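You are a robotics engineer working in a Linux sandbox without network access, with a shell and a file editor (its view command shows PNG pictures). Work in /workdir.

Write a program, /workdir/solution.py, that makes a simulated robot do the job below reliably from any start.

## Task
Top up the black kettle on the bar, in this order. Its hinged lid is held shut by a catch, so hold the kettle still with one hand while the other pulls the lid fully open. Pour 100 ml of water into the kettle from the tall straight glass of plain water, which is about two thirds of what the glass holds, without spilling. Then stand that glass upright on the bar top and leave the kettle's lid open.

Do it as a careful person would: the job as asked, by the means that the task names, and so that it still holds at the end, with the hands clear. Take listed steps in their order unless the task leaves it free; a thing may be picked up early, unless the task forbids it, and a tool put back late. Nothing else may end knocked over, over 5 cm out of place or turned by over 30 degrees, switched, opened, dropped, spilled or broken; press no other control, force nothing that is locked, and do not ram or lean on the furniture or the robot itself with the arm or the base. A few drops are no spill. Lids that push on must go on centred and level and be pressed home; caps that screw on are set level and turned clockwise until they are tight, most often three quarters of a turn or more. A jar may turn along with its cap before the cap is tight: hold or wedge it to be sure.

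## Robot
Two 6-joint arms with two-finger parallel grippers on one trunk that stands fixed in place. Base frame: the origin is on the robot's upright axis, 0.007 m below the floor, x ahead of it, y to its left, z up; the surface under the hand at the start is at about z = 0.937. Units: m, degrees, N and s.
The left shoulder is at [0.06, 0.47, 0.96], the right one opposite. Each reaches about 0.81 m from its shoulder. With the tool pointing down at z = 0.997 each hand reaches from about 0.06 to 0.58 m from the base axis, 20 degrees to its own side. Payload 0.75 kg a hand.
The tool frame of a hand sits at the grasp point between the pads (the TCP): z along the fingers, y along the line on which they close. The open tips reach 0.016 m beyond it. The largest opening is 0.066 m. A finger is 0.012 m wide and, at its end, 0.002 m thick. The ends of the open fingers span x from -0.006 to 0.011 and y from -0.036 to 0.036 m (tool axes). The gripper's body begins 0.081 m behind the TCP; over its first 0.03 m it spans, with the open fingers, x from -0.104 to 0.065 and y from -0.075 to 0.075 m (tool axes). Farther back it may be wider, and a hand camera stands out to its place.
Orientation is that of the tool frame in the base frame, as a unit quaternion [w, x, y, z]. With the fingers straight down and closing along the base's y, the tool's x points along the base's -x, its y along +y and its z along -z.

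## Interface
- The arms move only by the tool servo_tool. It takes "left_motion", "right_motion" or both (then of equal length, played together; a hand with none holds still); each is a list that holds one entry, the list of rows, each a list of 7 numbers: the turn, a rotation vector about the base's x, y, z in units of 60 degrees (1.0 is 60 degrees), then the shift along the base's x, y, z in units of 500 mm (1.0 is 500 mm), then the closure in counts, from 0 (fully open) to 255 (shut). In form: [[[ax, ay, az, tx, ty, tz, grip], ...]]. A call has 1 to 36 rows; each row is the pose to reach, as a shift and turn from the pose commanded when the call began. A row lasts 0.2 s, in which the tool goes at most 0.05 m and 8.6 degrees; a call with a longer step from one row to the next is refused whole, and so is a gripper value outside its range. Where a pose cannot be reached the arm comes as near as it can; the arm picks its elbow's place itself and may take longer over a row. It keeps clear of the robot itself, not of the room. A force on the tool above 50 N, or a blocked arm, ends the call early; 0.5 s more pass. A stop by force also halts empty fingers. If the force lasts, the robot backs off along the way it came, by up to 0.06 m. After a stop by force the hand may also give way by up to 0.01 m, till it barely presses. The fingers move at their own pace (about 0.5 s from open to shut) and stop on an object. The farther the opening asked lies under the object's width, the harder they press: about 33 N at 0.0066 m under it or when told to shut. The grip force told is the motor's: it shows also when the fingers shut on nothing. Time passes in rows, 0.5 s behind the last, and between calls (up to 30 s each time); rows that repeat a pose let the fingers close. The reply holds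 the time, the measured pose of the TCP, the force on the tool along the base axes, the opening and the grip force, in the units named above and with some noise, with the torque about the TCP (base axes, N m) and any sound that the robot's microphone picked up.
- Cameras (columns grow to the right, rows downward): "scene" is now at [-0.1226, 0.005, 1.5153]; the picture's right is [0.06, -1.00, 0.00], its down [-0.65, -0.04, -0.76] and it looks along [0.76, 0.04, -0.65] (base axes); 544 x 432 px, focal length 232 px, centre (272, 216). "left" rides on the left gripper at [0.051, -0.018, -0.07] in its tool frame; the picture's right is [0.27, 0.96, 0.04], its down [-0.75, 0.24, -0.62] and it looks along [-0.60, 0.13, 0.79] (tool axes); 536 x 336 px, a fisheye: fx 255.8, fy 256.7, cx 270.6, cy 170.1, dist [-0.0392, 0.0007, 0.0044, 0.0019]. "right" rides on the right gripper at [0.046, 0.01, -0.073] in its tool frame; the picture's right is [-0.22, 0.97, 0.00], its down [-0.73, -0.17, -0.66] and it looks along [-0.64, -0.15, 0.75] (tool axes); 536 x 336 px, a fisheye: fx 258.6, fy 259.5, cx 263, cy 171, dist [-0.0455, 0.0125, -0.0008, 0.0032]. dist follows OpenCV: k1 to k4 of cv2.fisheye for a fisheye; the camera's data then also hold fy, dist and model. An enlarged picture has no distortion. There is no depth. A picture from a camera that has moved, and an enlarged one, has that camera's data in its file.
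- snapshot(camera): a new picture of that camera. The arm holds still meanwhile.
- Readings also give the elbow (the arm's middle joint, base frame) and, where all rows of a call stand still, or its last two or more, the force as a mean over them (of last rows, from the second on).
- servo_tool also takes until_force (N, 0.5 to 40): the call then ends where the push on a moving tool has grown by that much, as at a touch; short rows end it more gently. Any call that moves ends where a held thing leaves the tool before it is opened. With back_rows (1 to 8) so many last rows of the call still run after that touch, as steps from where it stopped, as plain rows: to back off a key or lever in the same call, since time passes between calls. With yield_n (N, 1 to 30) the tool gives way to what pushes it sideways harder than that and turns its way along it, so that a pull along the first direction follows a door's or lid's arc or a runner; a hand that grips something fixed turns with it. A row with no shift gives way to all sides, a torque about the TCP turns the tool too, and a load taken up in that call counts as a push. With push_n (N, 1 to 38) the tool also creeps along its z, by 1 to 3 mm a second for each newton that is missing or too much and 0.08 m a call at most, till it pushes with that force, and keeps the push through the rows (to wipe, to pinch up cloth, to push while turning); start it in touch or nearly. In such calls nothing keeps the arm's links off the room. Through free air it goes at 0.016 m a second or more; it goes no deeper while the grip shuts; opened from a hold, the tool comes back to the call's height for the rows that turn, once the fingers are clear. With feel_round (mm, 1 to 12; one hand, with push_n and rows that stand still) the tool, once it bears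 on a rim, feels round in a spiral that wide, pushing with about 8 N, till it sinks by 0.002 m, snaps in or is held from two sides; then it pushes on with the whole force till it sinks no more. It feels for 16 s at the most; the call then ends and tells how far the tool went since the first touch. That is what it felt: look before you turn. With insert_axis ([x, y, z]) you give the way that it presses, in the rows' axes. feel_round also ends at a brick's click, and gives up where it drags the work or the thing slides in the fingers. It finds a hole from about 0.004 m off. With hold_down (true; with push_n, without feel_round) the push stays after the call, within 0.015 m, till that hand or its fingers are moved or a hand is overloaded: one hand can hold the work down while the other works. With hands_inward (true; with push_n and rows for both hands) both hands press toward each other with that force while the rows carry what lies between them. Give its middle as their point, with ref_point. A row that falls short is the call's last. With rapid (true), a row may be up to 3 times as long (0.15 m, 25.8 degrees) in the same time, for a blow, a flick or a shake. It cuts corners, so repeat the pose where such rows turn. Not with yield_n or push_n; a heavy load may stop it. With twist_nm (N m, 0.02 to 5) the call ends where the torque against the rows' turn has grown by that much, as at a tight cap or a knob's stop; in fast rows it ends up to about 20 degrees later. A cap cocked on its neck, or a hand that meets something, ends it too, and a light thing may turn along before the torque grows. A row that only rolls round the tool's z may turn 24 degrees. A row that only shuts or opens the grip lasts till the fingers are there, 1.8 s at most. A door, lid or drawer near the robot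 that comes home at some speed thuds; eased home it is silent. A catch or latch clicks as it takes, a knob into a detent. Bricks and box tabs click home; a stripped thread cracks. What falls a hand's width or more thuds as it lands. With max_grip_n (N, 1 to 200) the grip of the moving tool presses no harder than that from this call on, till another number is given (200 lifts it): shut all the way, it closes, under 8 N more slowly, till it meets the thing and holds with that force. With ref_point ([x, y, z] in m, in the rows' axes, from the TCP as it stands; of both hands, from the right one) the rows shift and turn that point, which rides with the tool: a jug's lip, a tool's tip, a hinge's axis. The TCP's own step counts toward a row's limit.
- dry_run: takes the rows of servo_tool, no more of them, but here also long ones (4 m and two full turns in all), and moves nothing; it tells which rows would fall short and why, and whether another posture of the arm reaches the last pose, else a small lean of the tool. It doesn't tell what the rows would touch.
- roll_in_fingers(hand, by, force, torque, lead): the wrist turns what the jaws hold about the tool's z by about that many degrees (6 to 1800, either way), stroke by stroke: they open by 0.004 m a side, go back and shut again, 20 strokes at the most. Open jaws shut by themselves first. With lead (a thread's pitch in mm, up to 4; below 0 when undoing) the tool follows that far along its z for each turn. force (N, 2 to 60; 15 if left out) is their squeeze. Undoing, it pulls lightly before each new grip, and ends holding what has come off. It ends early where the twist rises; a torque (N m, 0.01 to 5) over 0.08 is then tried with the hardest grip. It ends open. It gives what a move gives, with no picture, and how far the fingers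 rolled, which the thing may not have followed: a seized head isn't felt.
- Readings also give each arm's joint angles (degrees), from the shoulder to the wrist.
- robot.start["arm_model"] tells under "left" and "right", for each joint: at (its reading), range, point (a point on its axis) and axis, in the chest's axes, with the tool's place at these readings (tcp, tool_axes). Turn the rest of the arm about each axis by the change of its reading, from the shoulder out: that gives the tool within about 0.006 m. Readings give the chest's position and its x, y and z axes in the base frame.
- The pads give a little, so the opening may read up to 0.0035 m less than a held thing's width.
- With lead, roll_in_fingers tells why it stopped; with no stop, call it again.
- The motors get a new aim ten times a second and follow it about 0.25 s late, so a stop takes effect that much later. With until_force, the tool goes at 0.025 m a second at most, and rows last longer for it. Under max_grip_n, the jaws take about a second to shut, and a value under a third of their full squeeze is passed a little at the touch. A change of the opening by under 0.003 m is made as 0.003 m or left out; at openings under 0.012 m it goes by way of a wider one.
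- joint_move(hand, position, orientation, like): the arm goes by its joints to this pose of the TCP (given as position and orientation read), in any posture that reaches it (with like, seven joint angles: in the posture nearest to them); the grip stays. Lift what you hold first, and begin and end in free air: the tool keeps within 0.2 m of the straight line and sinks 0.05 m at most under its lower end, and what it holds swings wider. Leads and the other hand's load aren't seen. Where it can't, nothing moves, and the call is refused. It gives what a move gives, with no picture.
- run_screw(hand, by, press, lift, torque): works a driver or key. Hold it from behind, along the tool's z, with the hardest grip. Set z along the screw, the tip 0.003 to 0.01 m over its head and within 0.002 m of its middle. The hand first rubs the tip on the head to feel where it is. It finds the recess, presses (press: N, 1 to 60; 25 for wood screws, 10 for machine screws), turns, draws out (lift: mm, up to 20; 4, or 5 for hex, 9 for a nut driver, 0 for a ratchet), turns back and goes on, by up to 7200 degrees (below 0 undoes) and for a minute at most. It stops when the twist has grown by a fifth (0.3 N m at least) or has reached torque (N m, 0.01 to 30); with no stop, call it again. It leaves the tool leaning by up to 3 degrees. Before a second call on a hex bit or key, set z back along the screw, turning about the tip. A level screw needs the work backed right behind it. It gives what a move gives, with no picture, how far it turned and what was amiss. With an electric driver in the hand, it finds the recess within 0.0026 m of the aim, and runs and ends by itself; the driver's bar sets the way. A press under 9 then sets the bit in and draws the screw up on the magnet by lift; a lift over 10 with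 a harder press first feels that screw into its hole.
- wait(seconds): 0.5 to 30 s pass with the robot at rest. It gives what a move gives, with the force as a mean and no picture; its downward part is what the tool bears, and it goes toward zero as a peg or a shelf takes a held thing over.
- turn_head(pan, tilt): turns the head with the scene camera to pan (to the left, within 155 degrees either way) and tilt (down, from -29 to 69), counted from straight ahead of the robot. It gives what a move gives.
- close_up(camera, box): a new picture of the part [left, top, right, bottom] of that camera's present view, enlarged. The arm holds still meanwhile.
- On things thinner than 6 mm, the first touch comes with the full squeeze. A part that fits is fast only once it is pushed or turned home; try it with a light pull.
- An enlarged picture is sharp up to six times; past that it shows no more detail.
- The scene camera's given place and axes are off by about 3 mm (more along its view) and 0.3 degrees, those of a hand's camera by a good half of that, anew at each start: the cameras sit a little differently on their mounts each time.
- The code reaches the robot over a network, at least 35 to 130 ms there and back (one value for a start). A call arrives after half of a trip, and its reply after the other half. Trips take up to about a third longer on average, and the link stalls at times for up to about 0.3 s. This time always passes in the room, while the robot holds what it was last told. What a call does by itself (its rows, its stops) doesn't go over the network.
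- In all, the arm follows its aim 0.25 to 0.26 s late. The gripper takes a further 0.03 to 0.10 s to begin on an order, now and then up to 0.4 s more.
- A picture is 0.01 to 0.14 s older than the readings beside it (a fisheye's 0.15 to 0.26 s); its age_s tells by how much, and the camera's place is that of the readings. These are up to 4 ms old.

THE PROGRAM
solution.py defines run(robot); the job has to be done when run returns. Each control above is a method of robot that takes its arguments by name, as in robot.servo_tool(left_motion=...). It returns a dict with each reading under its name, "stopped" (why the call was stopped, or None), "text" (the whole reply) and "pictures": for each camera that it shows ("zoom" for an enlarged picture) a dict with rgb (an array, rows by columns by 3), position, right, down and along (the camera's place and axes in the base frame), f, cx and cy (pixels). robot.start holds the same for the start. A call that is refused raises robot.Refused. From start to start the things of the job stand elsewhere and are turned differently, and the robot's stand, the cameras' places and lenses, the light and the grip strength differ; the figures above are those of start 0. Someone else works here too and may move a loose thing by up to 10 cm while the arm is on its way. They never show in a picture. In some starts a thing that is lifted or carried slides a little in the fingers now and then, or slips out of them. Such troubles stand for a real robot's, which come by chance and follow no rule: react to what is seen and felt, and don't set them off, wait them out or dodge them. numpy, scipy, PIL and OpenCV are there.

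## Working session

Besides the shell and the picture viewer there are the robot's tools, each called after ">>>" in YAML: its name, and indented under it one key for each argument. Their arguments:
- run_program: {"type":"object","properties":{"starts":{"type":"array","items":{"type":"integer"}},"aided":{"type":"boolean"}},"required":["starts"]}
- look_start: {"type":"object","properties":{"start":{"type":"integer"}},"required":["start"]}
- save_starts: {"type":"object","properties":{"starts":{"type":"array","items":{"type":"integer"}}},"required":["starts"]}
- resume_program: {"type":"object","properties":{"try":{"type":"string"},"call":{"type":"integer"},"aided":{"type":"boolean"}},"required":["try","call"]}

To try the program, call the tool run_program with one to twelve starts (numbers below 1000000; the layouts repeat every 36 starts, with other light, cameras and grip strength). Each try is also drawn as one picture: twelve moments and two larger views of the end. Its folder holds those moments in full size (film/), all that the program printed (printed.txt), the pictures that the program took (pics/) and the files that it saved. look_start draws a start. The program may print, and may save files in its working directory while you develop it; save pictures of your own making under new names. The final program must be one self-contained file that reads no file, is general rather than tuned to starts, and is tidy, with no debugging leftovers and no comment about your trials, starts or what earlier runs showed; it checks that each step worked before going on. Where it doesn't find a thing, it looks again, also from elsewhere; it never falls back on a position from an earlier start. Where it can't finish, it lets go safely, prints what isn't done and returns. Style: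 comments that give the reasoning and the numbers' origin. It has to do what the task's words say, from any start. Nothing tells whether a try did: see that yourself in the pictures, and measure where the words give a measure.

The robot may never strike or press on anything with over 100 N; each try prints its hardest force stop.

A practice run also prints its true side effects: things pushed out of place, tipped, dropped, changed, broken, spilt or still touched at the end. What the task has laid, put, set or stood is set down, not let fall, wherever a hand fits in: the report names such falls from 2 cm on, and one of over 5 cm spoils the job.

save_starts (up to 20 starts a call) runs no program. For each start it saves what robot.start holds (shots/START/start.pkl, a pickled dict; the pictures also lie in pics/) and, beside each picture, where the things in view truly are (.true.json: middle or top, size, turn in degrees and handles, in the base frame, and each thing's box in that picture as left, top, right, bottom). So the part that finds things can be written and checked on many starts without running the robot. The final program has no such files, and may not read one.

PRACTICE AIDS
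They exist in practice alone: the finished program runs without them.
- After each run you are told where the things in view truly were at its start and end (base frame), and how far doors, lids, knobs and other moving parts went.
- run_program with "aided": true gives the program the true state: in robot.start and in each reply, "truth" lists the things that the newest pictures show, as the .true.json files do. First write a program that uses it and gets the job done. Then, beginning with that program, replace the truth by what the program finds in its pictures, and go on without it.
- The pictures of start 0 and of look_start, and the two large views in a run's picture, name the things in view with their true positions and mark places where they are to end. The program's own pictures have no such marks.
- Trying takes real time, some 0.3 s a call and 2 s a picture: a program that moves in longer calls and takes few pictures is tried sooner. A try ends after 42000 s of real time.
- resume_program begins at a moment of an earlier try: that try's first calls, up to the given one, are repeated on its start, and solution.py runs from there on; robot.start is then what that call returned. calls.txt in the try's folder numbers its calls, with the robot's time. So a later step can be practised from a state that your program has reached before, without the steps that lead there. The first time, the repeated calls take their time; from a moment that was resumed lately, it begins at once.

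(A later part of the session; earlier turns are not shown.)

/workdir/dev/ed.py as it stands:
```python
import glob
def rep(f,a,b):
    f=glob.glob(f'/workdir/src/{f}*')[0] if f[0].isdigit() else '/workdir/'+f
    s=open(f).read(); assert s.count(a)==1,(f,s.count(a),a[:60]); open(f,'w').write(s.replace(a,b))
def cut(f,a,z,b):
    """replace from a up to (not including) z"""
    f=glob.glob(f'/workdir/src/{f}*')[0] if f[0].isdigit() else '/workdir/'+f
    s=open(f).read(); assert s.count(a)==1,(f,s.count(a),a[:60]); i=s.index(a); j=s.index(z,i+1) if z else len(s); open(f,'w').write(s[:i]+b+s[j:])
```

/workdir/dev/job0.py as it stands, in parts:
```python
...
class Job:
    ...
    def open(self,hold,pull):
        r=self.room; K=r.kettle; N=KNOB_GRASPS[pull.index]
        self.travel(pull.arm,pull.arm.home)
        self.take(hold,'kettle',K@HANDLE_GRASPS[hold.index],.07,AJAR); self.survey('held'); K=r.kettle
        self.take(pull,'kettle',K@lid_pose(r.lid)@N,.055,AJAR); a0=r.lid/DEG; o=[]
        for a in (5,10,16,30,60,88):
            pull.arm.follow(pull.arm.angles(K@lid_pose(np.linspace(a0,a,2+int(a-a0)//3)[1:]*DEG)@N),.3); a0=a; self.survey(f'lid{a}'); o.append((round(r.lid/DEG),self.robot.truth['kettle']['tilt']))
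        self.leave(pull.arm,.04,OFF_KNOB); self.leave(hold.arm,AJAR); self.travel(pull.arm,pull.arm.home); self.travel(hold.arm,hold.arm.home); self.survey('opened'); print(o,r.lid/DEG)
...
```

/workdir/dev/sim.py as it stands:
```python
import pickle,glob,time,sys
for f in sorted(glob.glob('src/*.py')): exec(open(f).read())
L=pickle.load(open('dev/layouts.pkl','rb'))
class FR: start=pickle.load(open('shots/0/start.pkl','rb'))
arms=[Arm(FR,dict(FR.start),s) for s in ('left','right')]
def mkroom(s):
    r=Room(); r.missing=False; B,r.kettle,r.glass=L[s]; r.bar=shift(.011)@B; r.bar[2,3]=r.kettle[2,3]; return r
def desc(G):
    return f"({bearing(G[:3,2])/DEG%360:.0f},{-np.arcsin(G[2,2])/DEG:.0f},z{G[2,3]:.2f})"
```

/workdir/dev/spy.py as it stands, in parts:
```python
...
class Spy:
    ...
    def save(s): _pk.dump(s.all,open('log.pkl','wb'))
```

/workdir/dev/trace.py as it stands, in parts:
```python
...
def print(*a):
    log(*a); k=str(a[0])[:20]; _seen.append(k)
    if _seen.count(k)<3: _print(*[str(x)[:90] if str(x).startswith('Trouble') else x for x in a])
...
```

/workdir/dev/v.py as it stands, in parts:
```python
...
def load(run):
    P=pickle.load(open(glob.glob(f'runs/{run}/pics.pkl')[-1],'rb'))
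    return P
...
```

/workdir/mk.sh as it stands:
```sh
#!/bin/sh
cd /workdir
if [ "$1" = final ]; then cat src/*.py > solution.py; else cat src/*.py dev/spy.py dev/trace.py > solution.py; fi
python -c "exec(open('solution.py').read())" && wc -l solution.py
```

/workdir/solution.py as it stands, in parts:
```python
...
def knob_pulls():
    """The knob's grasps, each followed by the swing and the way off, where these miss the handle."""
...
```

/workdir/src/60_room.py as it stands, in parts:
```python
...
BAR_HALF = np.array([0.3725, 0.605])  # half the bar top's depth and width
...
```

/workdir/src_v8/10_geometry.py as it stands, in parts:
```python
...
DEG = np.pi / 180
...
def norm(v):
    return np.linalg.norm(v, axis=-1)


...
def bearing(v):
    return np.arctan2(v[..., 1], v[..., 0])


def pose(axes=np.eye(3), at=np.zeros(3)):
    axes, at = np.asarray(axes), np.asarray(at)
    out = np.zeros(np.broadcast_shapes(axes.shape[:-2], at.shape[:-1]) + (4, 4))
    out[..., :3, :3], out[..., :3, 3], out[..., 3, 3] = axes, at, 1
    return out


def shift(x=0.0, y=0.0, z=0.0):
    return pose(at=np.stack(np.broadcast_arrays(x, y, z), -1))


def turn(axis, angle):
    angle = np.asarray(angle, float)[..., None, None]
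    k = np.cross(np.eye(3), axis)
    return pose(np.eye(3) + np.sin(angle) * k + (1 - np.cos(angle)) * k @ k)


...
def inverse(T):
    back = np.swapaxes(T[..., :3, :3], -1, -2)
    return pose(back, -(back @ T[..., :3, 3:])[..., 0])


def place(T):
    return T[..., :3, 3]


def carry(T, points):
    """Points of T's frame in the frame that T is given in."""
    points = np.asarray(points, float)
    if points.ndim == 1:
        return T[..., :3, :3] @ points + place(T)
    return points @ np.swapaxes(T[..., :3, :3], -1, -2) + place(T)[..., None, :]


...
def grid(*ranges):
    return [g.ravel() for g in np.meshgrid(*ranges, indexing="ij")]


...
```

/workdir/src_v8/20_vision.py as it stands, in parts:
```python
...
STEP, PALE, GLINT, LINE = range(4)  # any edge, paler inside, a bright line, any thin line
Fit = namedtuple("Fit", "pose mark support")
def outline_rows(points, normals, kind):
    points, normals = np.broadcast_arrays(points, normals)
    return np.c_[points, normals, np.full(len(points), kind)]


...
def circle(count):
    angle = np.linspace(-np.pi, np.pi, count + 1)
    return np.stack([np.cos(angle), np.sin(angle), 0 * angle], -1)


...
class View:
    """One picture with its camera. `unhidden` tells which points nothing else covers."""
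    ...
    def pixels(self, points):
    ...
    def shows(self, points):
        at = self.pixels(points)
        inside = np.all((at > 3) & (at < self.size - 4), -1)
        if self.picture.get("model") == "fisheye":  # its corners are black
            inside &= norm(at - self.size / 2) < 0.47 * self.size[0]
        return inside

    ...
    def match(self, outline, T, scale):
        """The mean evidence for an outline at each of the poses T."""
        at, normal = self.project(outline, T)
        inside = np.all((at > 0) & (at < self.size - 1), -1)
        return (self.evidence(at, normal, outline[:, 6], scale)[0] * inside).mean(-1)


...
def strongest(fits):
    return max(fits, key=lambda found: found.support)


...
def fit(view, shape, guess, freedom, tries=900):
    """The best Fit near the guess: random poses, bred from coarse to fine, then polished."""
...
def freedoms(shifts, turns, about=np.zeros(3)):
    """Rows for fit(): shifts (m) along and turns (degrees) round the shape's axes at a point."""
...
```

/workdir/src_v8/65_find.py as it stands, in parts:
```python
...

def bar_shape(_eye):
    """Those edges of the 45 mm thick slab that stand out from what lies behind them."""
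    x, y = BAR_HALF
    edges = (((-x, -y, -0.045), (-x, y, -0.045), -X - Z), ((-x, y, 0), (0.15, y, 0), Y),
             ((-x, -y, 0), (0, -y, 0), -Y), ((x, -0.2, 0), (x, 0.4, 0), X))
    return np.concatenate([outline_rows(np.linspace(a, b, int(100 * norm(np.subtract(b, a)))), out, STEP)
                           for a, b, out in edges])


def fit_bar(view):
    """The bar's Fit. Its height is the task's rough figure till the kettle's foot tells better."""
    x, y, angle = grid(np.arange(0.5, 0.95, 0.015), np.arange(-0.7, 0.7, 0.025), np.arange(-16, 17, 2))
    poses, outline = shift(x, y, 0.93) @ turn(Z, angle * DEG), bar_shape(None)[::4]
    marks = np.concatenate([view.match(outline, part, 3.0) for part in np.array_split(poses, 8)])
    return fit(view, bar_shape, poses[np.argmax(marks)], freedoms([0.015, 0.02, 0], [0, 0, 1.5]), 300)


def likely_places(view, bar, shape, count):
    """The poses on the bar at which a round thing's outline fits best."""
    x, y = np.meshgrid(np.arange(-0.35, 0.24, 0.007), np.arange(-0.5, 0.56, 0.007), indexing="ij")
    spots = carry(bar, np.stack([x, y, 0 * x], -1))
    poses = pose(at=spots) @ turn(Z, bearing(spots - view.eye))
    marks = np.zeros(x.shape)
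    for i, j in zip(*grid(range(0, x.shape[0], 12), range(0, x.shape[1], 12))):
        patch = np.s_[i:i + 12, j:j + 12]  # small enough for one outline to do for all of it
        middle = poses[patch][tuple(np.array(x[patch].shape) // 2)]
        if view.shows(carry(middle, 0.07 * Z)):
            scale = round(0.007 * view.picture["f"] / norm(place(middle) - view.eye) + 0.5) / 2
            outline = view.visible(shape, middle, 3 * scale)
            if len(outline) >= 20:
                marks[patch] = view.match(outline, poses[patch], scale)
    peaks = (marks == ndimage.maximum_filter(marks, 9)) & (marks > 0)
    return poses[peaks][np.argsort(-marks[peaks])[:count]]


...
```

```bash
cd /workdir; cat src/20_vision.py | sed -n 1,150p; head -c 600 shots/1008/pics/000_scene.true.json
```

```text
# ---------------------------------------------------------------- fitting outlines to pictures
# A black kettle on black stone and a clear glass give no colours to go by, but their shapes
# are known. An outline is an array of rows (point, outward normal, kind), and a thing is
# found by moving its outline till it lies on the picture's edges.
STEP, PALE, GLINT, LINE = range(4)  # any edge, paler inside, a bright line, any thin line
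Fit = namedtuple("Fit", "pose mark support")


def outline_rows(points, normals, kind):
    points, normals = np.broadcast_arrays(points, normals)
    return np.c_[points, normals, np.full(len(points), kind)]


def curve_outline(points, eye, kind):
    return outline_rows(points, unit(np.cross(np.gradient(points, axis=0), eye - points)), kind)


def ring_outline(points, eye, kind, near, outward=1):
    """The part of a ring round z whose cosine to the eye lies in `near`; outward 1 is up."""
    rows = curve_outline(points, eye, kind)
    rows[:, 3:6] *= outward * np.copysign(1, rows[:, 5:6])
    cosine = unit(points[:, :2]) @ unit(eye[:2])
    return rows[(cosine >= near[0]) & (cosine <= near[1])]


def moved(T, outline):
    return np.c_[carry(T, outline[:, :3]), outline[:, 3:6] @ T[:3, :3].T, outline[:, 6]]


def rounded(corners, count):
    """Evenly spaced points on a polygon whose corners are cut three times (Chaikin)."""
    p = np.array(corners, float)
    for _ in range(3):
        cuts = np.stack([0.75 * p[:-1] + 0.25 * p[1:], 0.25 * p[:-1] + 0.75 * p[1:]], 1)
        p = np.r_[p[:1], cuts.reshape(-1, p.shape[1]), p[-1:]]
    run = np.r_[0, np.cumsum(norm(np.diff(p, axis=0)))]
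    at = np.linspace(0, run[-1], count)
    return np.stack([np.interp(at, run, column) for column in p.T], -1)


def circle(count):
    angle = np.linspace(-np.pi, np.pi, count + 1)
    return np.stack([np.cos(angle), np.sin(angle), 0 * angle], -1)


def lathe(profile, count):
    """A grid of points on the surface made by turning rows (radius, height) round z."""
    return profile[:, None, :1] * circle(count) + profile[:, None, 1:] * Z


def with_normals(points):
    normals = np.cross(np.gradient(points, axis=1, edge_order=2), np.gradient(points, axis=0))
    return np.concatenate([points, unit(normals)], -1)


def silhouette(surface, eye):
    """Where a surface grid turns away from the eye, as an outline."""
    facing = np.sum(surface[..., 3:] * (eye - surface[..., :3]), -1)
    found = []
    for s, f in ((surface, facing), (np.swapaxes(surface, 0, 1), facing.T)):
        cross = f[:-1] * f[1:] < 0
        part = (f[:-1][cross] / (f[:-1][cross] - f[1:][cross]))[:, None]
        found.append(s[:-1][cross] * (1 - part) + s[1:][cross] * part)
    found = np.concatenate(found)
    return outline_rows(found[:, :3], unit(found[:, 3:]), STEP)


def in_sight(points, eye, distance, depth):
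    """Whether each point's ray to the eye stays less than depth deep in a solid."""
    steps = np.r_[0.004:0.03:0.004, 0.03:0.4:0.012][:, None, None]
    steps = np.minimum(steps, norm(eye - points)[:, None])
    return distance(points + steps * unit(eye - points)).min(0) > -depth


class View:
    """One picture with its camera. `unhidden` tells which points nothing else covers."""

    def __init__(self, picture, unhidden=None):
        self.picture, self.unhidden = picture, unhidden
        axes = np.stack([picture[k] for k in ("right", "down", "along")], 1)
        self.camera = pose(axes, picture["position"])
        self.eye = place(self.camera)
        self.size = np.array(picture["rgb"].shape[1::-1])
        # On a log scale an edge is as strong in dim light as in bright; 25 tames the grain.
        self.tone = np.log(picture["rgb"].astype(np.float32) + 25)
        self.blurs = {}

    def pixels(self, points):
        p, pic = (points - self.eye) @ self.camera[:3, :3], self.picture
        if pic.get("model") == "fisheye":
            off = np.arctan2(norm(p[..., :2]), p[..., 2])
            off = off * np.polyval([*pic["dist"][::-1], 1], np.minimum(off, 1.3) ** 2)
            flat = unit(p[..., :2]) * off[..., None]
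        else:
            flat = p[..., :2] / np.maximum(p[..., 2:], 1e-3)
        return flat * [pic["f"], pic.get("fy", pic["f"])] + [pic["cx"] - 0.5, pic["cy"] - 0.5]

    def shows(self, points):
        at = self.pixels(points)
        inside = np.all((at > 3) & (at < self.size - 4), -1)
        if self.picture.get("model") == "fisheye":  # its corners are black
            inside &= norm(at - self.size / 2) < 0.47 * self.size[0]
        return inside

    def project(self, outline, T):
        """The pixels of an outline at pose T, and its unit normals in the picture."""
        at = self.pixels(carry(T, outline[:, :3]))
        return at, unit(self.pixels(carry(T, outline[:, :3] + 1e-4 * outline[:, 3:6])) - at)

    def visible(self, shape, T, spacing):
        """The part of a shape's outline that this picture shows, a point every few pixels."""
        outline = shape(carry(inverse(T), self.eye))
        outline = outline[self.shows(carry(T, outline[:, :3]))]
        cell = np.floor(self.pixels(carry(T, outline[:, :3])) / spacing) @ [4, 4096] + outline[:, 6]
        outline = outline[np.sort(np.unique(cell, return_index=True)[1])]
        if self.unhidden and len(outline):
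            outline = outline[self.unhidden(carry(T, outline[:, :3]), self.eye)]
        return outline

    def sample(self, at, blur):
        if blur not in self.blurs:
            self.blurs[blur] = cv2.GaussianBlur(self.tone, (0, 0), blur)
        flat = np.ascontiguousarray(at.reshape(-1, at.shape[-2], 2), np.float32)
        tones = cv2.remap(self.blurs[blur], flat, None, cv2.INTER_LINEAR, None, cv2.BORDER_REPLICATE)
        return tones.reshape(at.shape[:-1] + (3,))

    def evidence(self, at, normal, kind, scale):
        """How well (0 to 1) the picture shows each point's kind of edge, at `scale` pixels."""
        tangent = normal[..., ::-1] * [1, -1]

        def strip(offset):  # a mean along the edge keeps it and evens out the stone's specks
            middle = at + offset * scale * normal
            return sum(self.sample(middle + k * scale * tangent, 0.7 * scale) for k in (-2, 0, 2)) / 3

        inner, middle, outer = strip(-1.4), strip(0), strip(1.4)
        step = norm(inner - outer) / np.sqrt(3)
        ridge = (middle - (inner + outer) / 2).mean(-1)
        # Where the tone also changes along the outline, the edge belongs to something else.
        clutter = norm(self.sample(at + 1.4 * scale * tangent, 0.7 * scale)
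                       - self.sample(at - 1.4 * scale * tangent, 0.7 * scale)) / np.sqrt(3)
        strength = np.choose(kind.astype(int), [step, (inner - outer).mean(-1), 1.5 * ridge,
                                                np.maximum(2.5 * np.abs(ridge), step)])
        strength = np.maximum(strength, 0) ** 2
        return strength / (strength + 0.06 ** 2 + (1.5 * clutter) ** 2), np.sqrt(strength)

    def match(self, outline, T, scale):
        """The mean evidence for an outline at each of the poses T."""
        at, normal = self.project(outline, T)
        inside = np.all((at > 0) & (at < self.size - 1), -1)
        return (self.evidence(at, normal, outline[:, 6], scale)[0] * inside).mean(-1)
{"time_s": 0.0, "things": [{"name": "kettle", "centre": [0.349, 0.121, 1.035], "size": [0.219, 0.156, 0.196], "yaw": 180.0, "tilt": 0, "foot_top_z": [0.937, 1.133], "handles": [[0.256, 0.121, 1.05]], "box": [226, 188, 279, 280]}, {"name": "kettle lid", "centre": [0.377, 0.12, 1.136], "handles": [[0.394, 0.12, 1.159]], "moves": "turns", "axis": [0.0, -1.0, 0.0], "pivot": [0.319, 0.121, 1.136], "now": -0.0, "shut_open": [0.0, 82.0], "box": [227, 190, 272, 221]}, {"name": "tall glass", "centre": [0.536, 0.086, 1.012], "size": [0.064, 0.062, 0.15], "yaw": 22.0, "tilt": 0, "foot_top_z": [0.937, 1.0
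```

```bash
cd /workdir && sed -n 150,220p src/20_vision.py; cat > dev/a33.py <<'E'
exec(open('dev/sim.py').read())
import json,os
N=sorted(int(n) for n in os.listdir('shots'))
def truth(n):
    for f in glob.glob(f'shots/{n}/pics/*.true.json'):
        for t in json.load(open(f))['things']:
            if t['name']=='bar top': return pose(at=t['top'])@turn(Z,(t['yaw']+90)*DEG)
    return L[n%36][0]
def view(n): return View(pickle.load(open(f'shots/{n}/start.pkl','rb'))['pictures']['scene'])
if __name__=='__main__':
  E=[]
  for n in N:
    f=fit_bar(view(n)); D=inverse(truth(n))@f.pose; e=np.r_[place(D)[:2]*1e3,bearing(D[:3,0])/DEG,f.mark]; E.append(e)
    if norm(e[:2])>24 or f.mark<.55: print(n,n%36,e.round(2))
  print(len(E),np.percentile(E,[0,5,50,95,100],axis=0).round(2))
E
python dev/a33.py
```

```text
        return (self.evidence(at, normal, outline[:, 6], scale)[0] * inside).mean(-1)


def refine(view, shape, guess, freedom, state, scales):
    """Pull an outline onto the edges near it; returns the new state.

    The pose is guess @ twist(state @ freedom): each row of `freedom` is a motion of one
    standard deviation, so what the picture cannot tell stays near the guess. Each point
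    weighs all edges along its normal, with a window that narrows from pass to pass.
    """
    def posed(s):
        return guess @ twist(s @ freedom)

    for scale in scales:
        outline = view.visible(shape, posed(state), 2 + 1.5 * scale)
        if len(outline) < 12:
            break
        at, normal = view.project(outline, posed(state))
        nudged = view.project(outline, posed(state + 0.01 * np.eye(len(state))))[0]
        slope = np.sum((nudged - at) * normal, -1).T / 0.01
        offsets = np.arange(-5, 5.1, 0.5)[:, None] * scale
        likely, strength = view.evidence(at + offsets[..., None] * normal, normal, outline[:, 6], scale)
        crest = strength / np.maximum(ndimage.maximum_filter1d(strength, 7, axis=0), 1e-6)
        likely = likely * crest ** 6
        change = np.zeros(len(state))
        for window in np.array([2.5, 2, 1.5, 1.2, 1, 0.8, 0.8, 0.8]) * scale:
            weight = likely * np.exp(-0.5 * ((offsets - slope @ change) / window) ** 2)
            weight /= (weight.sum(0) + 0.25) * (2.5 * window) ** 2
            change = np.linalg.solve((slope.T * weight.sum(0)) @ slope + np.eye(len(state)),
                                     slope.T @ (weight * offsets).sum(0) - state)
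        state = state + change
    return state


def judged(view, shape, T, scale=1.0, fewest=30):
    """A pose with its mean evidence, and the sum beyond the 0.25 that bare stone gives."""
    outline = view.visible(shape, T, 3.5)
    mark = float(view.match(outline, T, scale)) if len(outline) >= fewest else 0.0
    return Fit(T, mark, (mark - 0.25) * len(outline))


def strongest(fits):
    return max(fits, key=lambda found: found.support)


def polish(view, shape, guess, freedom, state=0.0):
    state = refine(view, shape, guess, freedom, state + np.zeros(len(freedom)), (3, 2, 1.4, 1))
    return judged(view, shape, guess @ twist(state @ freedom))


def fit(view, shape, guess, freedom, tries=900):
    """The best Fit near the guess: random poses, bred from coarse to fine, then polished."""
    rng, outline = np.random.default_rng(0), view.visible(shape, guess, 9)
    if len(outline) < 12:
        return Fit(guess, 0.0, 0.0)
    states = 1.25 * rng.normal(size=(tries, len(freedom)))
    for scale, spread in ((4, 0.4), (2.5, 0.2), (1.8, 0)):
        marks = view.match(outline, guess @ twist(states @ freedom), scale)
        best = states[np.argsort(-marks)[:tries // 20]]
        states = np.r_[best, rng.normal(np.repeat(best, 11, axis=0), spread)]
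    return strongest(polish(view, shape, guess, freedom, state) for state in (0.0, *best[[0, 3, 9]]))


def freedoms(shifts, turns, about=np.zeros(3)):
    """Rows for fit(): shifts (m) along and turns (degrees) round the shape's axes at a point."""
    spins = np.diag(np.broadcast_to(turns, 3)) * DEG
    rows = np.r_[np.c_[np.diag(np.broadcast_to(shifts, 3)), np.zeros((3, 3))],
                 np.c_[np.cross(about, spins), spins]]
    return rows[rows.any(1)]


4 4 [  11.61 -146.07   -0.      0.59]
233 17 [ 5.000e-02 -2.522e+02 -3.900e-01  5.100e-01]
1029 21 [18.59 22.55 -0.23  0.57]
1097 17 [ 10.34 -12.64   1.28   0.51]
77 [[-1.142e+01 -2.522e+02 -7.300e-01  5.100e-01]
 [-9.100e+00 -1.727e+01 -6.500e-01  5.900e-01]
 [ 2.390e+00 -7.600e-01 -2.000e-02  6.600e-01]
 [ 1.453e+01  1.420e+01  5.400e-01  7.400e-01]
 [ 1.859e+01  2.255e+01  1.280e+00  7.700e-01]]
```

```bash
cd /workdir && cat > dev/a34.py <<'E'
s=open('dev/a33.py').read(); exec(s[:s.index("if __name__")])
ims=[]
for n in map(int,sys.argv[1:]):
    v=view(n); im=v.picture['rgb'].copy(); f=fit_bar(v)
    for T,c in ((truth(n),(0,255,0)),(f.pose,(255,0,0))):
        for p in v.pixels(carry(T,bar_shape(None)[::2,:3])): 
            if np.abs(p).max()<2000: cv2.circle(im,tuple(map(int,p.round())),1,c,-1)
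    ims.append(im)
cv2.imwrite('/tmp/m.png',np.vstack([np.hstack(ims[i:i+2]) for i in range(0,len(ims),2)])[...,::-1])
E
python dev/a34.py 4 233 1097 238
```

```text
(no output)
```

View /tmp/m.png

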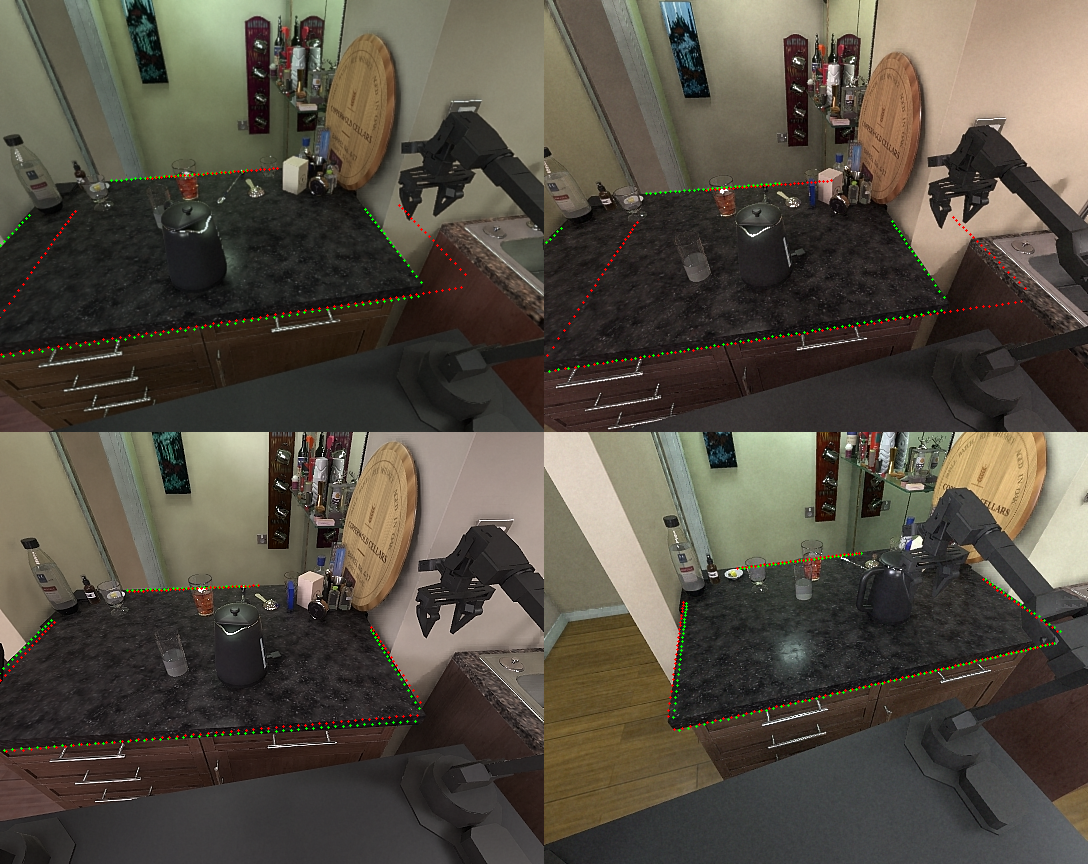

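```bash
cd /workdir && python - <<'E'
exec(open('dev/ed.py').read())
cut('65','def bar_shape','def likely_places','''def bar_shape(_eye):
    """Those edges of the black, 45 mm thick slab that stand out: the lower one in front, and the
    others against the paler room, which counts as their inside."""
    x, y = BAR_HALF
    edges = (((-x, -y, -0.045), (-x, y, -0.045), -X - Z, STEP), ((-x, y, 0), (0.15, y, 0), -Y, PALE),
             ((-x, -y, 0), (0, -y, 0), Y, PALE), ((x, -0.2, 0), (x, 0.4, 0), -X, PALE))
    return np.concatenate([outline_rows(np.linspace(a, b, int(100 * norm(np.subtract(b, a)))), out, kind)
                           for a, b, out, kind in edges])


def fit_bar(view):
    """The bar's Fit. Its height is the task's rough figure till the kettle's foot tells better.
    What lies outside the picture gets half marks, or the outline would be drawn into the picture."""
    x, y, angle = grid(np.arange(0.5, 0.95, 0.015), np.arange(-0.7, 0.7, 0.025), np.arange(-16, 17, 2))
    poses, outline = shift(x, y, 0.93) @ turn(Z, angle * DEG), bar_shape(None)[::4]
    marks = np.concatenate([view.match(outline, part, 3.0) + np.mean(~view.shows(carry(part, outline[:, :3])), 1) / 2
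                            for part in np.array_split(poses, 8)])
    return fit(view, bar_shape, poses[np.argmax(marks)], freedoms([0.015, 0.02, 0], [0, 0, 1.5]), 300)


''')
E
cat >> dev/a33.py <<'E'
E
python dev/a33.py
cat > dev/a35.py <<'E'
s=open('dev/a33.py').read(); exec(s[:s.index("if __name__")])
x, y, angle = grid(np.arange(0.5, 0.95, 0.015), np.arange(-0.7, 0.7, 0.025), np.arange(-16, 17, 2))
poses, outline = shift(x, y, 0.93) @ turn(Z, angle * DEG), bar_shape(None)[::4]
R=[]
for n in N:
    v=view(n); T=truth(n)
    m=np.concatenate([v.match(outline,p,3.0) for p in np.array_split(poses,8)]); o=np.mean(~v.shows(carry(poses,outline[:,:3])),1)
    d=norm((place(poses)-place(T))[:,:2])
    R.append([(m+k*o)[d<.035].max()-(m+k*o)[d>.07].max() for k in (0,.2,.3,.4,.5,.6)])
R=np.array(R); print(np.percentile(R,[0,3,10,50],axis=0).round(3), np.array(N)[R.argmin(0)])
E
python dev/a35.py
```

```text
0 0 [ 1.492e+01  2.082e+01 -2.000e-02  6.300e-01]
4 4 [13.93  3.88  2.89  0.54]
9 9 [1.315e+01 2.105e+01 1.000e-02 6.000e-01]
1015 7 [ 6.75 11.86 -0.7   0.54]
1029 21 [18.59 22.52 -0.24  0.54]
1032 24 [25.77 12.31  1.62  0.49]
1097 17 [ 6.2  -9.26  1.88  0.46]
77 [[-1.142e+01 -2.037e+01 -7.200e-01  4.600e-01]
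 [-9.050e+00 -1.325e+01 -6.300e-01  5.400e-01]
 [ 2.410e+00  6.700e-01 -2.000e-02  6.600e-01]
 [ 1.500e+01  1.836e+01  1.070e+00  7.200e-01]
 [ 2.577e+01  2.252e+01  2.890e+00  7.500e-01]]
[[0.022 0.037 0.044 0.052 0.043 0.016]
 [0.032 0.052 0.06  0.067 0.061 0.045]
 [0.053 0.072 0.076 0.075 0.074 0.059]
 [0.103 0.106 0.106 0.105 0.101 0.091]] [ 233  233  233  233 1022 1022]
```

```bash
cd /workdir && python - <<'E'
exec(open('dev/ed.py').read())
cut('65','''    What lies outside the picture gets''','def likely_places','''    What lies outside the picture gets a middling mark, or the outline would be drawn into it."""
    def mark(part):
        return view.match(outline, part, 3.0) + 0.4 * np.mean(~view.shows(carry(part, outline[:, :3])), 1)

    x, y, angle = grid(np.arange(0.5, 0.95, 0.015), np.arange(-0.7, 0.7, 0.025), np.arange(-16, 17, 2))
    poses, outline = shift(x, y, 0.93) @ turn(Z, angle * DEG), bar_shape(None)[::4]
    best = poses[np.argsort(-np.concatenate([mark(part) for part in np.array_split(poses, 8)]))[:6]]
    return strongest(fit(view, bar_shape, T, freedoms([0.015, 0.02, 0], [0, 0, 1.5]), 300) for T in best)


''')
E
time python dev/a33.py;  awk 'length>108' src/*.py
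```

```text
0 0 [1.493e+01 2.051e+01 1.000e-02 6.300e-01]
9 9 [13.21 21.17  0.07  0.6 ]
1015 7 [ 6.75 11.71 -0.68  0.55]
1029 21 [18.62 23.39 -0.28  0.55]
77 [[-11.34 -21.06  -0.74   0.55]
 [ -9.04 -14.47  -0.67   0.59]
 [  2.23   0.35  -0.03   0.66]
 [ 14.74  18.52   0.53   0.74]
 [ 18.62  23.39   0.99   0.76]]
real	1m32.909s
user	1m30.899s
sys	0m6.581s
```

```bash
cd /workdir; n=$(grep -n "^Trouble" runs/095_start235/log.txt | head -1 | cut -d: -f1); sed -n "$((n-30)),$((n+1))p" runs/095_start235/log.txt | grep -v TRUTH | cut -c1-110; ls runs/095_start235/pics | grep png | sed -n 25,75p | tr '\n' ' '; cat src/30_kettle.py | sed -n 1,25p
```

```text
P25 check [0.52] 122 [4 -2 6 2] lid 0/-0.0 tilt 0 sh0.80 d1
P26 aim kettle [0.72, 0.74, 0.75, 0.74, 0.66, 0.73, 0.73, 0.75, 0.75] 107 True left [-0.4 0.1 -0.1 2.0 0.3 4.8
  #63 l t140.8 [0.370 0.055 1.161] F [-6 16 -6] gap 0.0661 0.0  
P27 check [0.63] 130 [4 -2 6 2] lid 0/-0.0 tilt 0 sh0.61 d1
P28 aim kettle [0.67, 0.68, 0.67, 0.67, 0.59, 0.67, 0.67, 0.67, 0.5] 108 True left [-0.5 0.1 -0.0 1.9 0.6 4.8]
  #67 l t149.4 [0.371 0.055 1.161] F [-5 17 -6] gap 0.046 0.0  
  #68 l t150.5 [0.380 0.053 1.159] F [-7 16 -5] gap 0.046 0.1  
  #69 l t152.1 [0.423 0.051 1.147] F [-4 8 -0] gap 0.046 0.0  
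  #70 l t153.4 [0.423 0.050 1.147] F [-7 15 -0] gap 0.0213 28.3  
  #71 r t155.0 [0.379 -0.067 1.000] F [4 10 5] gap 0.0156 27.8  
  #72 l t156.4 [0.423 0.049 1.148] F [-1 -6 -10] gap 0.0213 27.9  
CATCH 6 1 12 0 0.0
  #73 r t157.9 [0.379 -0.067 1.000] F [5 12 8] gap 0.0156 28.2  
  #74 l t159.4 [0.423 0.049 1.148] F [-1 -13 -8] gap 0.0213 28.1  
CATCH 9 1 15 0 0.0
  #76 r t160.9 [0.379 -0.067 1.000] F [7 12 9] gap 0.0156 28.0  
  #77 l t162.5 [0.423 0.049 1.148] F [-2 -14 -10] gap 0.0213 28.2  
CATCH 12 1 18 0 0.1
  #79 r t164.1 [0.379 -0.067 1.000] F [7 15 11] gap 0.0156 27.9  
  #80 l t165.6 [0.423 0.047 1.150] F [-3 -8 -14] gap 0.0201 27.8  
CATCH 15 3 16 0 0.1
  #82 r t167.2 [0.379 -0.068 1.000] F [12 20 12] gap 0.0156 27.7  
  #83 l t168.7 [0.422 0.045 1.151] F [-5 -10 -20] gap 0.0194 28.1  
CATCH 18 5 23 0 0.1
  #85 r t170.3 [0.378 -0.068 1.000] F [12 26 16] gap 0.0156 28.6  
  #86 l t171.8 [0.429 0.056 1.177] F [-2 4 2] gap 0.0 19.9 stopped in row 4 (left hand): the held thing left t
Trouble: stopped in row 4 (left hand): the held thing left the tool; the commanded pose is now the measured on
  #87 l t173.1 [0.429 0.055 1.177] F [1 -4 7] gap 0.0456 0.0  
063_zoom.png 065_right.png 072_zoom.png 074_zoom.png 077_zoom.png 078_zoom.png 081_left.png 083_zoom.png 086_left.png 097_zoom.png 100_zoom.png 103_zoom.png 107_zoom.png 126_zoom.png 127_zoom.png 130_zoom.png 132_zoom.png 133_zoom.png 135_right.png 138_zoom.png 140_right.png 148_zoom.png 153_zoom.png 155_zoom.png 156_zoom.png 158_left.png 162_left.png 173_zoom.png 176_zoom.png 179_zoom.png 182_zoom.png 185_zoom.png 205_zoom.png 206_zoom.png 208_zoom.png 210_zoom.png 211_zoom.png 214_right.png 216_zoom.png 218_right.png 227_zoom.png 231_zoom.png 233_zoom.png 234_zoom.png 237_left.png 239_zoom.png 241_left.png 251_zoom.png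 254_zoom.png 257_zoom.png 260_zoom.png # ---------------------------------------------------------------- the kettle
# Its frame: the origin under the middle of its foot, x toward the handle, z up. The sizes (m)
# were fitted to enlarged pictures from all sides; the curves are given by their corners.
BODY = [(0.0743, 0), (0.0773, 0), (0.0773, 0.003), (0.0786, 0.0065), (0.0786, 0.0225),
        (0.0692, 0.11), (0.061, 0.18), (0.0586, 0.192)]
LID = [(0.0571, 0.1963), (0.0591, 0.1963), (0.0591, 0.2014), (0.0551, 0.2039),
       (0.03, 0.2055), (0.001, 0.2091)]
KNOB_SIDE = [(0.0055, 0.208), (0.0055, 0.2185), (0.0055, 0.2195), (0.0118, 0.2195),
             (0.0118, 0.2267), (0.001, 0.2267)]
HANDLE = [(0.061, 0, 0.1777), (0.0928, 0, 0.1806), (0.1048, 0, 0.1806), (0.1223, 0, 0.1629),
          (0.1223, 0, 0.1509), (0.127, 0, 0.0778), (0.127, 0, 0.0658), (0.1162, 0, 0.047),
          (0.078, 0, 0.0372)]
HANDLE_RADIUS = 0.0111
RIM_RADIUS, RIM_HEIGHT = 0.0589, 0.1964
LID_FRONT = -0.0425  # the lid is cut off straight here, which leaves the spout open
HINGE = np.array([0.061, 0, 0.199])
KNOB = np.array([-0.0126, 0, 0.223])
FULLY_OPEN = 82 * DEG
LID_RESTS = 0.0, FULLY_OPEN  # left alone, the lid is either down or at its stop


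def lid_pose(angle):
    return shift(*HINGE) @ turn(Y, angle) @ shift(*-HINGE)
```

```bash
cd /workdir && python - <<'E'
from PIL import Image, ImageDraw
import glob
ns="097 100 103 107 173 179 182 185 251 257 260".split()
fs=sorted(glob.glob('runs/095_start235/pics/*_zoom.png')); i=[k for k,f in enumerate(fs) if '260_' in f][0]
fs=[f'runs/095_start235/pics/{n}_zoom.png' for n in ns]+[fs[i+2]]
o=Image.new('RGB',(1280,768))
for k,f in enumerate(fs):
    im=Image.open(f).convert('RGB'); W,H=im.size; im=im.crop((W*.2,H*.2,W*.8,H*.8)).resize((320,256)); im=im.point(lambda v:255*(v/255)**0.55)
    ImageDraw.Draw(im).text((3,3),f[-12:-9],fill='yellow')
    o.paste(im,((k%4)*320,(k//4)*256))
o.save('/tmp/m.png')
E
grep -B1 "^CATCH" runs/095_start235/log.txt | grep "#" | awk '{print $4,$5,$6,$12}' | tr '\n' '|'
```

```text
[0.423 0.049 1.148] 0.0213|[0.424 0.046 1.145] 0.0198|[0.420 0.044 1.143] 0.0201|
```

View /tmp/m.png

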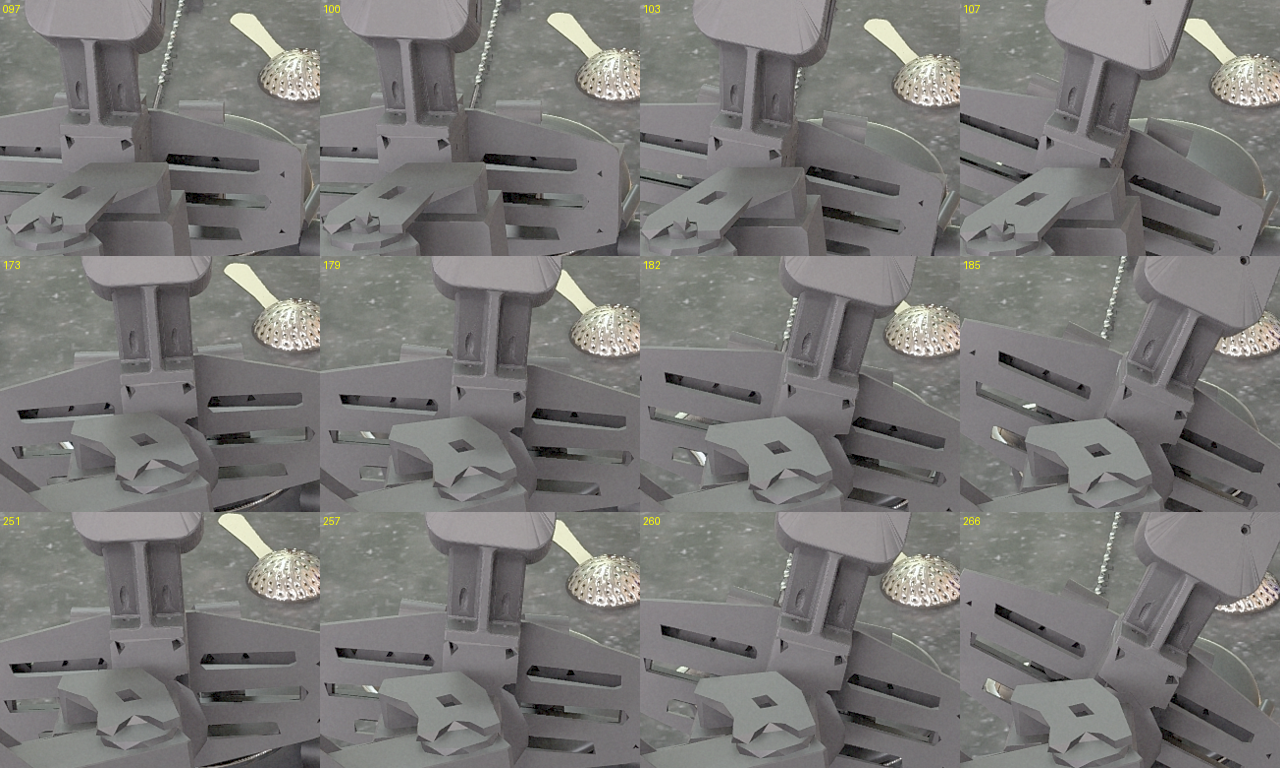

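```bash
cd /workdir && sed -n 80,120p dev/trace.py | cut -c1-260; cat dev/e2.py | cut -c1-200; for r in 095_start235; do grep -n -B5 "^OPEN" runs/$r/log.txt | head -7 | cut -c1-90; done; awk '{printf "%s:%s:%s ", $1,$2,substr($4,1,2)}' runs/092_start233/calls.txt | cut -c1-2600 | tr ' ' '\n' | sed -n 85,135p | tr '\n' ' '
```

```text
STOP=None
def _sw(r,a,*x):
    if _sys._getframe(2).f_code.co_name=='open_lid':
        if S.truth: S.zoom(carry(J.room.kettle,.15*Z),4)
        log('SWING',fm((a.read_angles()-a.aim)/DEG),*([S.truth['kettle lid']['now'],'tilt',S.truth['kettle']['tilt']] if S.truth else []))
_wrap(Arm,'glide_through',_sw)
_wrap(Job,'lead',lambda r,j,w,th,b:S.truth and th=='kettle' and S.zoom(carry(j.room.kettle,.15*Z),4,'led'))
class _Start:
    def __init__(s,r):
        s.r=r; s.Refused=r.Refused; st=dict(r.wait(seconds=0.5)); st['pictures']={}; tr=[]
        for c in('left','right','scene'): x=r.snapshot(camera=c); st['pictures'][c]=x['pictures'][c]; tr+=x.get('truth',[])
        st['truth']=tr; s.start=st
    def __getattr__(s,n): return getattr(s.r,n)
def run(robot):
    global S,J
    if 'left' not in robot.start.get('pictures',{}) or 'scene' not in robot.start['pictures']: robot=_Start(robot)
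    if STOP: f=Job.advance; Job.advance=lambda j:not STOP(j) and f(j)
    S=Spy(robot); J=Job(S)
    try: J.work()
    except Exception: print([l[:150] for l in _tb.format_exc().splitlines() if '^^' not in l][-7:])
    finally:
        print(*OUT,fm(np.array(_hl)*1e3+1.5),'scene',fm(np.array(_lv[:1]+[J.room.level])*1e3)); _pk.dump(PICS,open('pics.pkl','wb')); _pk.dump(MOVES,open('moves.pkl','wb'))
"""e2.py run: resume program from both-hands grasp of the first opening; prints call number"""
import pickle,sys,glob,re,numpy as np
D={}
for run in sys.argv[1:]:
    M=pickle.load(open(f'runs/{run}/moves.pkl','rb')); aim={}; cl={}
    for side,q,aims,load,c,F in M:
        aim[side]=aims[-1].tolist(); cl[side]=c
        if cl.get('left')==255 and cl.get('right')==255: break
    L=open(f'runs/{run}/log.txt').read().split('CATCH')[0]
    t=re.findall(r'#\d+ \w t(\S+)',L)[-3]; call=[l.split()[0] for l in open(f'runs/{run}/calls.txt') if l.split()[1]==t]
    off={s:(np.r_[np.array(a.split(),float)*np.pi/180,np.array(b.split(),float)/1e3]).tolist() for s,a,b in re.findall(r'True (\w+) \[(.*?)\] \[(.*?)\]',L)}
    i=int(re.findall(r'P(\d+) aim',L)[-1]); r=pickle.load(open(f'runs/{run}/pics.pkl','rb'))[i]['room']
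    h,p=map(int,re.findall(r'OPEN.*\((\d+),(\d+),z',L)[-1])
    D[run]=(q.tolist(),aim,off,{k:r[k].tolist() for k in('bar','kettle','glass','kettle_home')},side,h,p); print(run,call)
s=''.join(open(f).read() for f in sorted(glob.glob('src/*.py'))+['dev/spy.py','dev/trace.py'])
s+=f'''
def run(robot):
    global S,J
    S=Spy(_Start(robot)); J=Job(S)
    q,aim,off,r,side,h,p=min({D}.values(),key=lambda d:norm(J.arms[d[4]=='right'].read_angles()-d[0]))
    for a in J.arms: a.aim=np.array(aim[a.side]); a.closure=255; a.offsets=np.array(off[a.side])
    for k in r: setattr(J.room,k,np.array(r[k]))
    opener,holder=J.arms[::1 if side=='left' else -1]; J.take=lambda *a:0
    G=[aimed(KNOB,h,p)@shift(z=-.002)]*4
    try: J.open_lid(Way(0,holder,0,0,G,0),Way(0,opener,0,0,G,0)); J.engaged=[(holder,AJAR,BACK),(opener,AJAR,OFF_KNOB)]; J.clear_hands()
    except Trouble as e: print(e)
    _print(*[l.strip()[6:] if l[0]=='C' else l[-14:].strip() for l in open('log.txt') if l.startswith(('CATCH','SWING'))],sep=' | ')
'''
open('solution.py','w').write(s)
35-  #36 r t79.8 [0.228 -0.454 1.157] F [2 1 -8] gap 0.0661 0.0  
36-  #37 r t80.9 [0.221 -0.468 1.165] F [2 1 -7] gap 0.0661 0.1  
37-P14 rec kettle [0.73] 274 True [2 -3 6 -1] lid 0/-0.0 tilt 0
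38-P15 rec glass [0.7] 170 True [2 -4 8] level 73.7
39-SLID err [6 1 -0 -2]
40:OPEN right (180,12,z0.08) 1.04 (102,16,z0.23) 0.86
--awk: fatal: cannot open file `runs/092_start233/calls.txt' for reading: No such file or directory
```

```bash
cd /workdir && grep " 80.9 s" runs/095_start235/calls.txt; awk '{printf "%s:%s:%s ", $1,$2,substr($4,1,2)}' runs/091_start233/calls.txt | tr ' ' '\n' | sed -n 84,125p | tr '\n' ' '
cat > dev/e5.sh <<'E'
#!/bin/sh
# e5.sh <mm lower>: logging build that stops once the lid is open
cd /workdir; ./mk.sh >/dev/null
cat >> solution.py <<F
STOP=lambda j: j.room.lid>0 or OUT.count('O')>=3
_kg=knob_grasps
def knob_grasps():
    e,c=_kg(); e=e.copy(); e[:,-1]=shift(z=-$1/1000)@e[:,-1]; return e,c
KNOB_PULLS=knob_pulls()
F
E
chmod +x dev/e5.sh; dev/e5.sh 3
```

```text
37 80.9 s servo_tool
84:188.8:se 85:188.9:cl 86:194.9:cl 87:202.7:se 88:203.9:jo 89:204.7:se 90:204.8:cl 91:207.5:se 92:207.6:cl 93:208.0:cl 94:209.8:wa 95:209.8:sn 96:216.8:se 97:216.9:cl 98:218.6:wa 99:218.7:sn 100:225.1:se 101:226.1:se 102:227.3:se 103:228.4:se 104:229.3:se 105:231.3:se 106:232.3:se 107:233.5:se 108:240.1:se 109:240.2:cl 110:242.8:se 111:242.9:cl 112:246.1:se 113:246.2:cl 114:248.0:wa 115:248.0:sn 116:255.2:se 117:255.3:cl 118:257.0:wa 119:257.1:sn 120:263.7:se 121:264.7:se 122:265.7:se 123:266.7:se 124:268.3:se 125:269.5:se 
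```

>>> resume_program:
  try: "095_start235"
  call: 37
  aided: true

```text
start 235: the program ran to its end; ended at 256 s after 91 calls; force stops 0; side effects: none; picture: runs/098_start235/film.png
truly, at the start (base frame, m): kettle middle [0.422, 0.005, 1.021], turned -94.0 degrees; kettle lid middle [0.424, 0.033, 1.122], turned to -0.0 degrees (shut 0.0, open 82.0); tall glass middle [0.416, 0.39, 0.998], turned 4.0 degrees; bar top top [0.651, 0.189, 0.923], turned -87.0 degrees; light switch rocker middle [0.563, -0.577, 1.286], turned to 7.0 degrees (shut -7.0, open 7.0); top left bar cupboard drawer middle [0.506, 0.481, 0.771], slid to 0.0 (shut 0.0, open 0.455)
truly, at the end (base frame, m): kettle middle [0.402, 0.004, 1.021], turned -109.0 degrees; kettle lid middle [0.396, -0.017, 1.18], turned to 81.8 degrees (shut 0.0, open 82.0); tall glass middle [0.416, 0.39, 0.998], turned 4.0 degrees; bar top top [0.651, 0.189, 0.923], turned -87.0 degrees; light switch rocker middle [0.563, -0.577, 1.286], turned to 7.0 degrees (shut -7.0, open 7.0)
truly, parts that move: kettle lid turns from 0 (shut) to 82 (open) degrees: -0 at the start, -0 to 81.8 on the way, 81.8 at the end; light switch rocker turns from -7 (shut) to 7 (open) degrees: 7 at the start, 7 to 7 on the way, 7 at the end; top left bar cupboard drawer slides from 0 (shut) to 455 (open) mm: 0 at the start, 0 to 0 on the way, 0 at the end; kettle switch turns from 0 (shut) to 14 (open) degrees: -0 at the start, -0 to -0 on the way, 0 at the end; right bar cupboard drawer slides from 0 (shut) to 455 (open) mm: 0 at the start, 0 to 0 on the way, 0 at the end; gift box lid turns from 0 (shut) to 170 (open) degrees: -0 at the start, -0 to -0 on the way, -0 at the end
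Not done: 0 ml are poured, not 100.
O [] scene [73.4]
```

>>> resume_program:
  try: "091_start233"
  call: 84
  aided: true

```text
start 233: the program ran to its end; ended at 345 s after 81 calls; force stops 0; side effects: kettle was pushed out of place; picture: runs/099_start233/film.png
truly, at the start (base frame, m): kettle middle [0.495, -0.026, 1.035], turned -16.0 degrees; kettle lid middle [0.468, -0.018, 1.135], turned to -0.0 degrees (shut 0.0, open 82.0); tall glass middle [0.483, 0.174, 1.012], turned 176.0 degrees; bar top top [0.654, 0.098, 0.937], turned -95.0 degrees; light switch rocker middle [0.448, -0.645, 1.3], turned to 7.0 degrees (shut -7.0, open 7.0); kettle switch middle [0.491, -0.126, 0.959], turned to -0.0 degrees (shut 0.0, open 14.0); hip flask cap middle [0.701, -0.327, 1.029], turned -140.0 degrees
truly, at the end (base frame, m): kettle middle [0.408, -0.034, 1.035], turned -121.0 degrees; kettle lid middle [0.398, -0.053, 1.193], turned to 82.0 degrees (shut 0.0, open 82.0); tall glass middle [0.483, 0.174, 1.012], turned 176.0 degrees; bar top top [0.654, 0.098, 0.937], turned -95.0 degrees; light switch rocker middle [0.448, -0.645, 1.3], turned to 7.0 degrees (shut -7.0, open 7.0)
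truly, parts that move: kettle lid turns from 0 (shut) to 82 (open) degrees: -0 at the start, -0 to 82 on the way, 82 at the end; light switch rocker turns from -7 (shut) to 7 (open) degrees: 7 at the start, 7 to 7 on the way, 7 at the end; kettle switch turns from 0 (shut) to 14 (open) degrees: -0 at the start, -0 to -0 on the way, 0 at the end; gift box lid turns from 0 (shut) to 170 (open) degrees: -0 at the start, -0 to -0 on the way, -0 at the end; right bar cupboard drawer slides from 0 (shut) to 455 (open) mm: 0 at the start, 0 to 0 on the way, 0 at the end; top left bar cupboard drawer slides from 0 (shut) to 455 (open) mm: 0 at the start, 0 to 0 on the way, 0 at the end
Not done: 0 ml are poured, not 100.
O [] scene [72.8]
```

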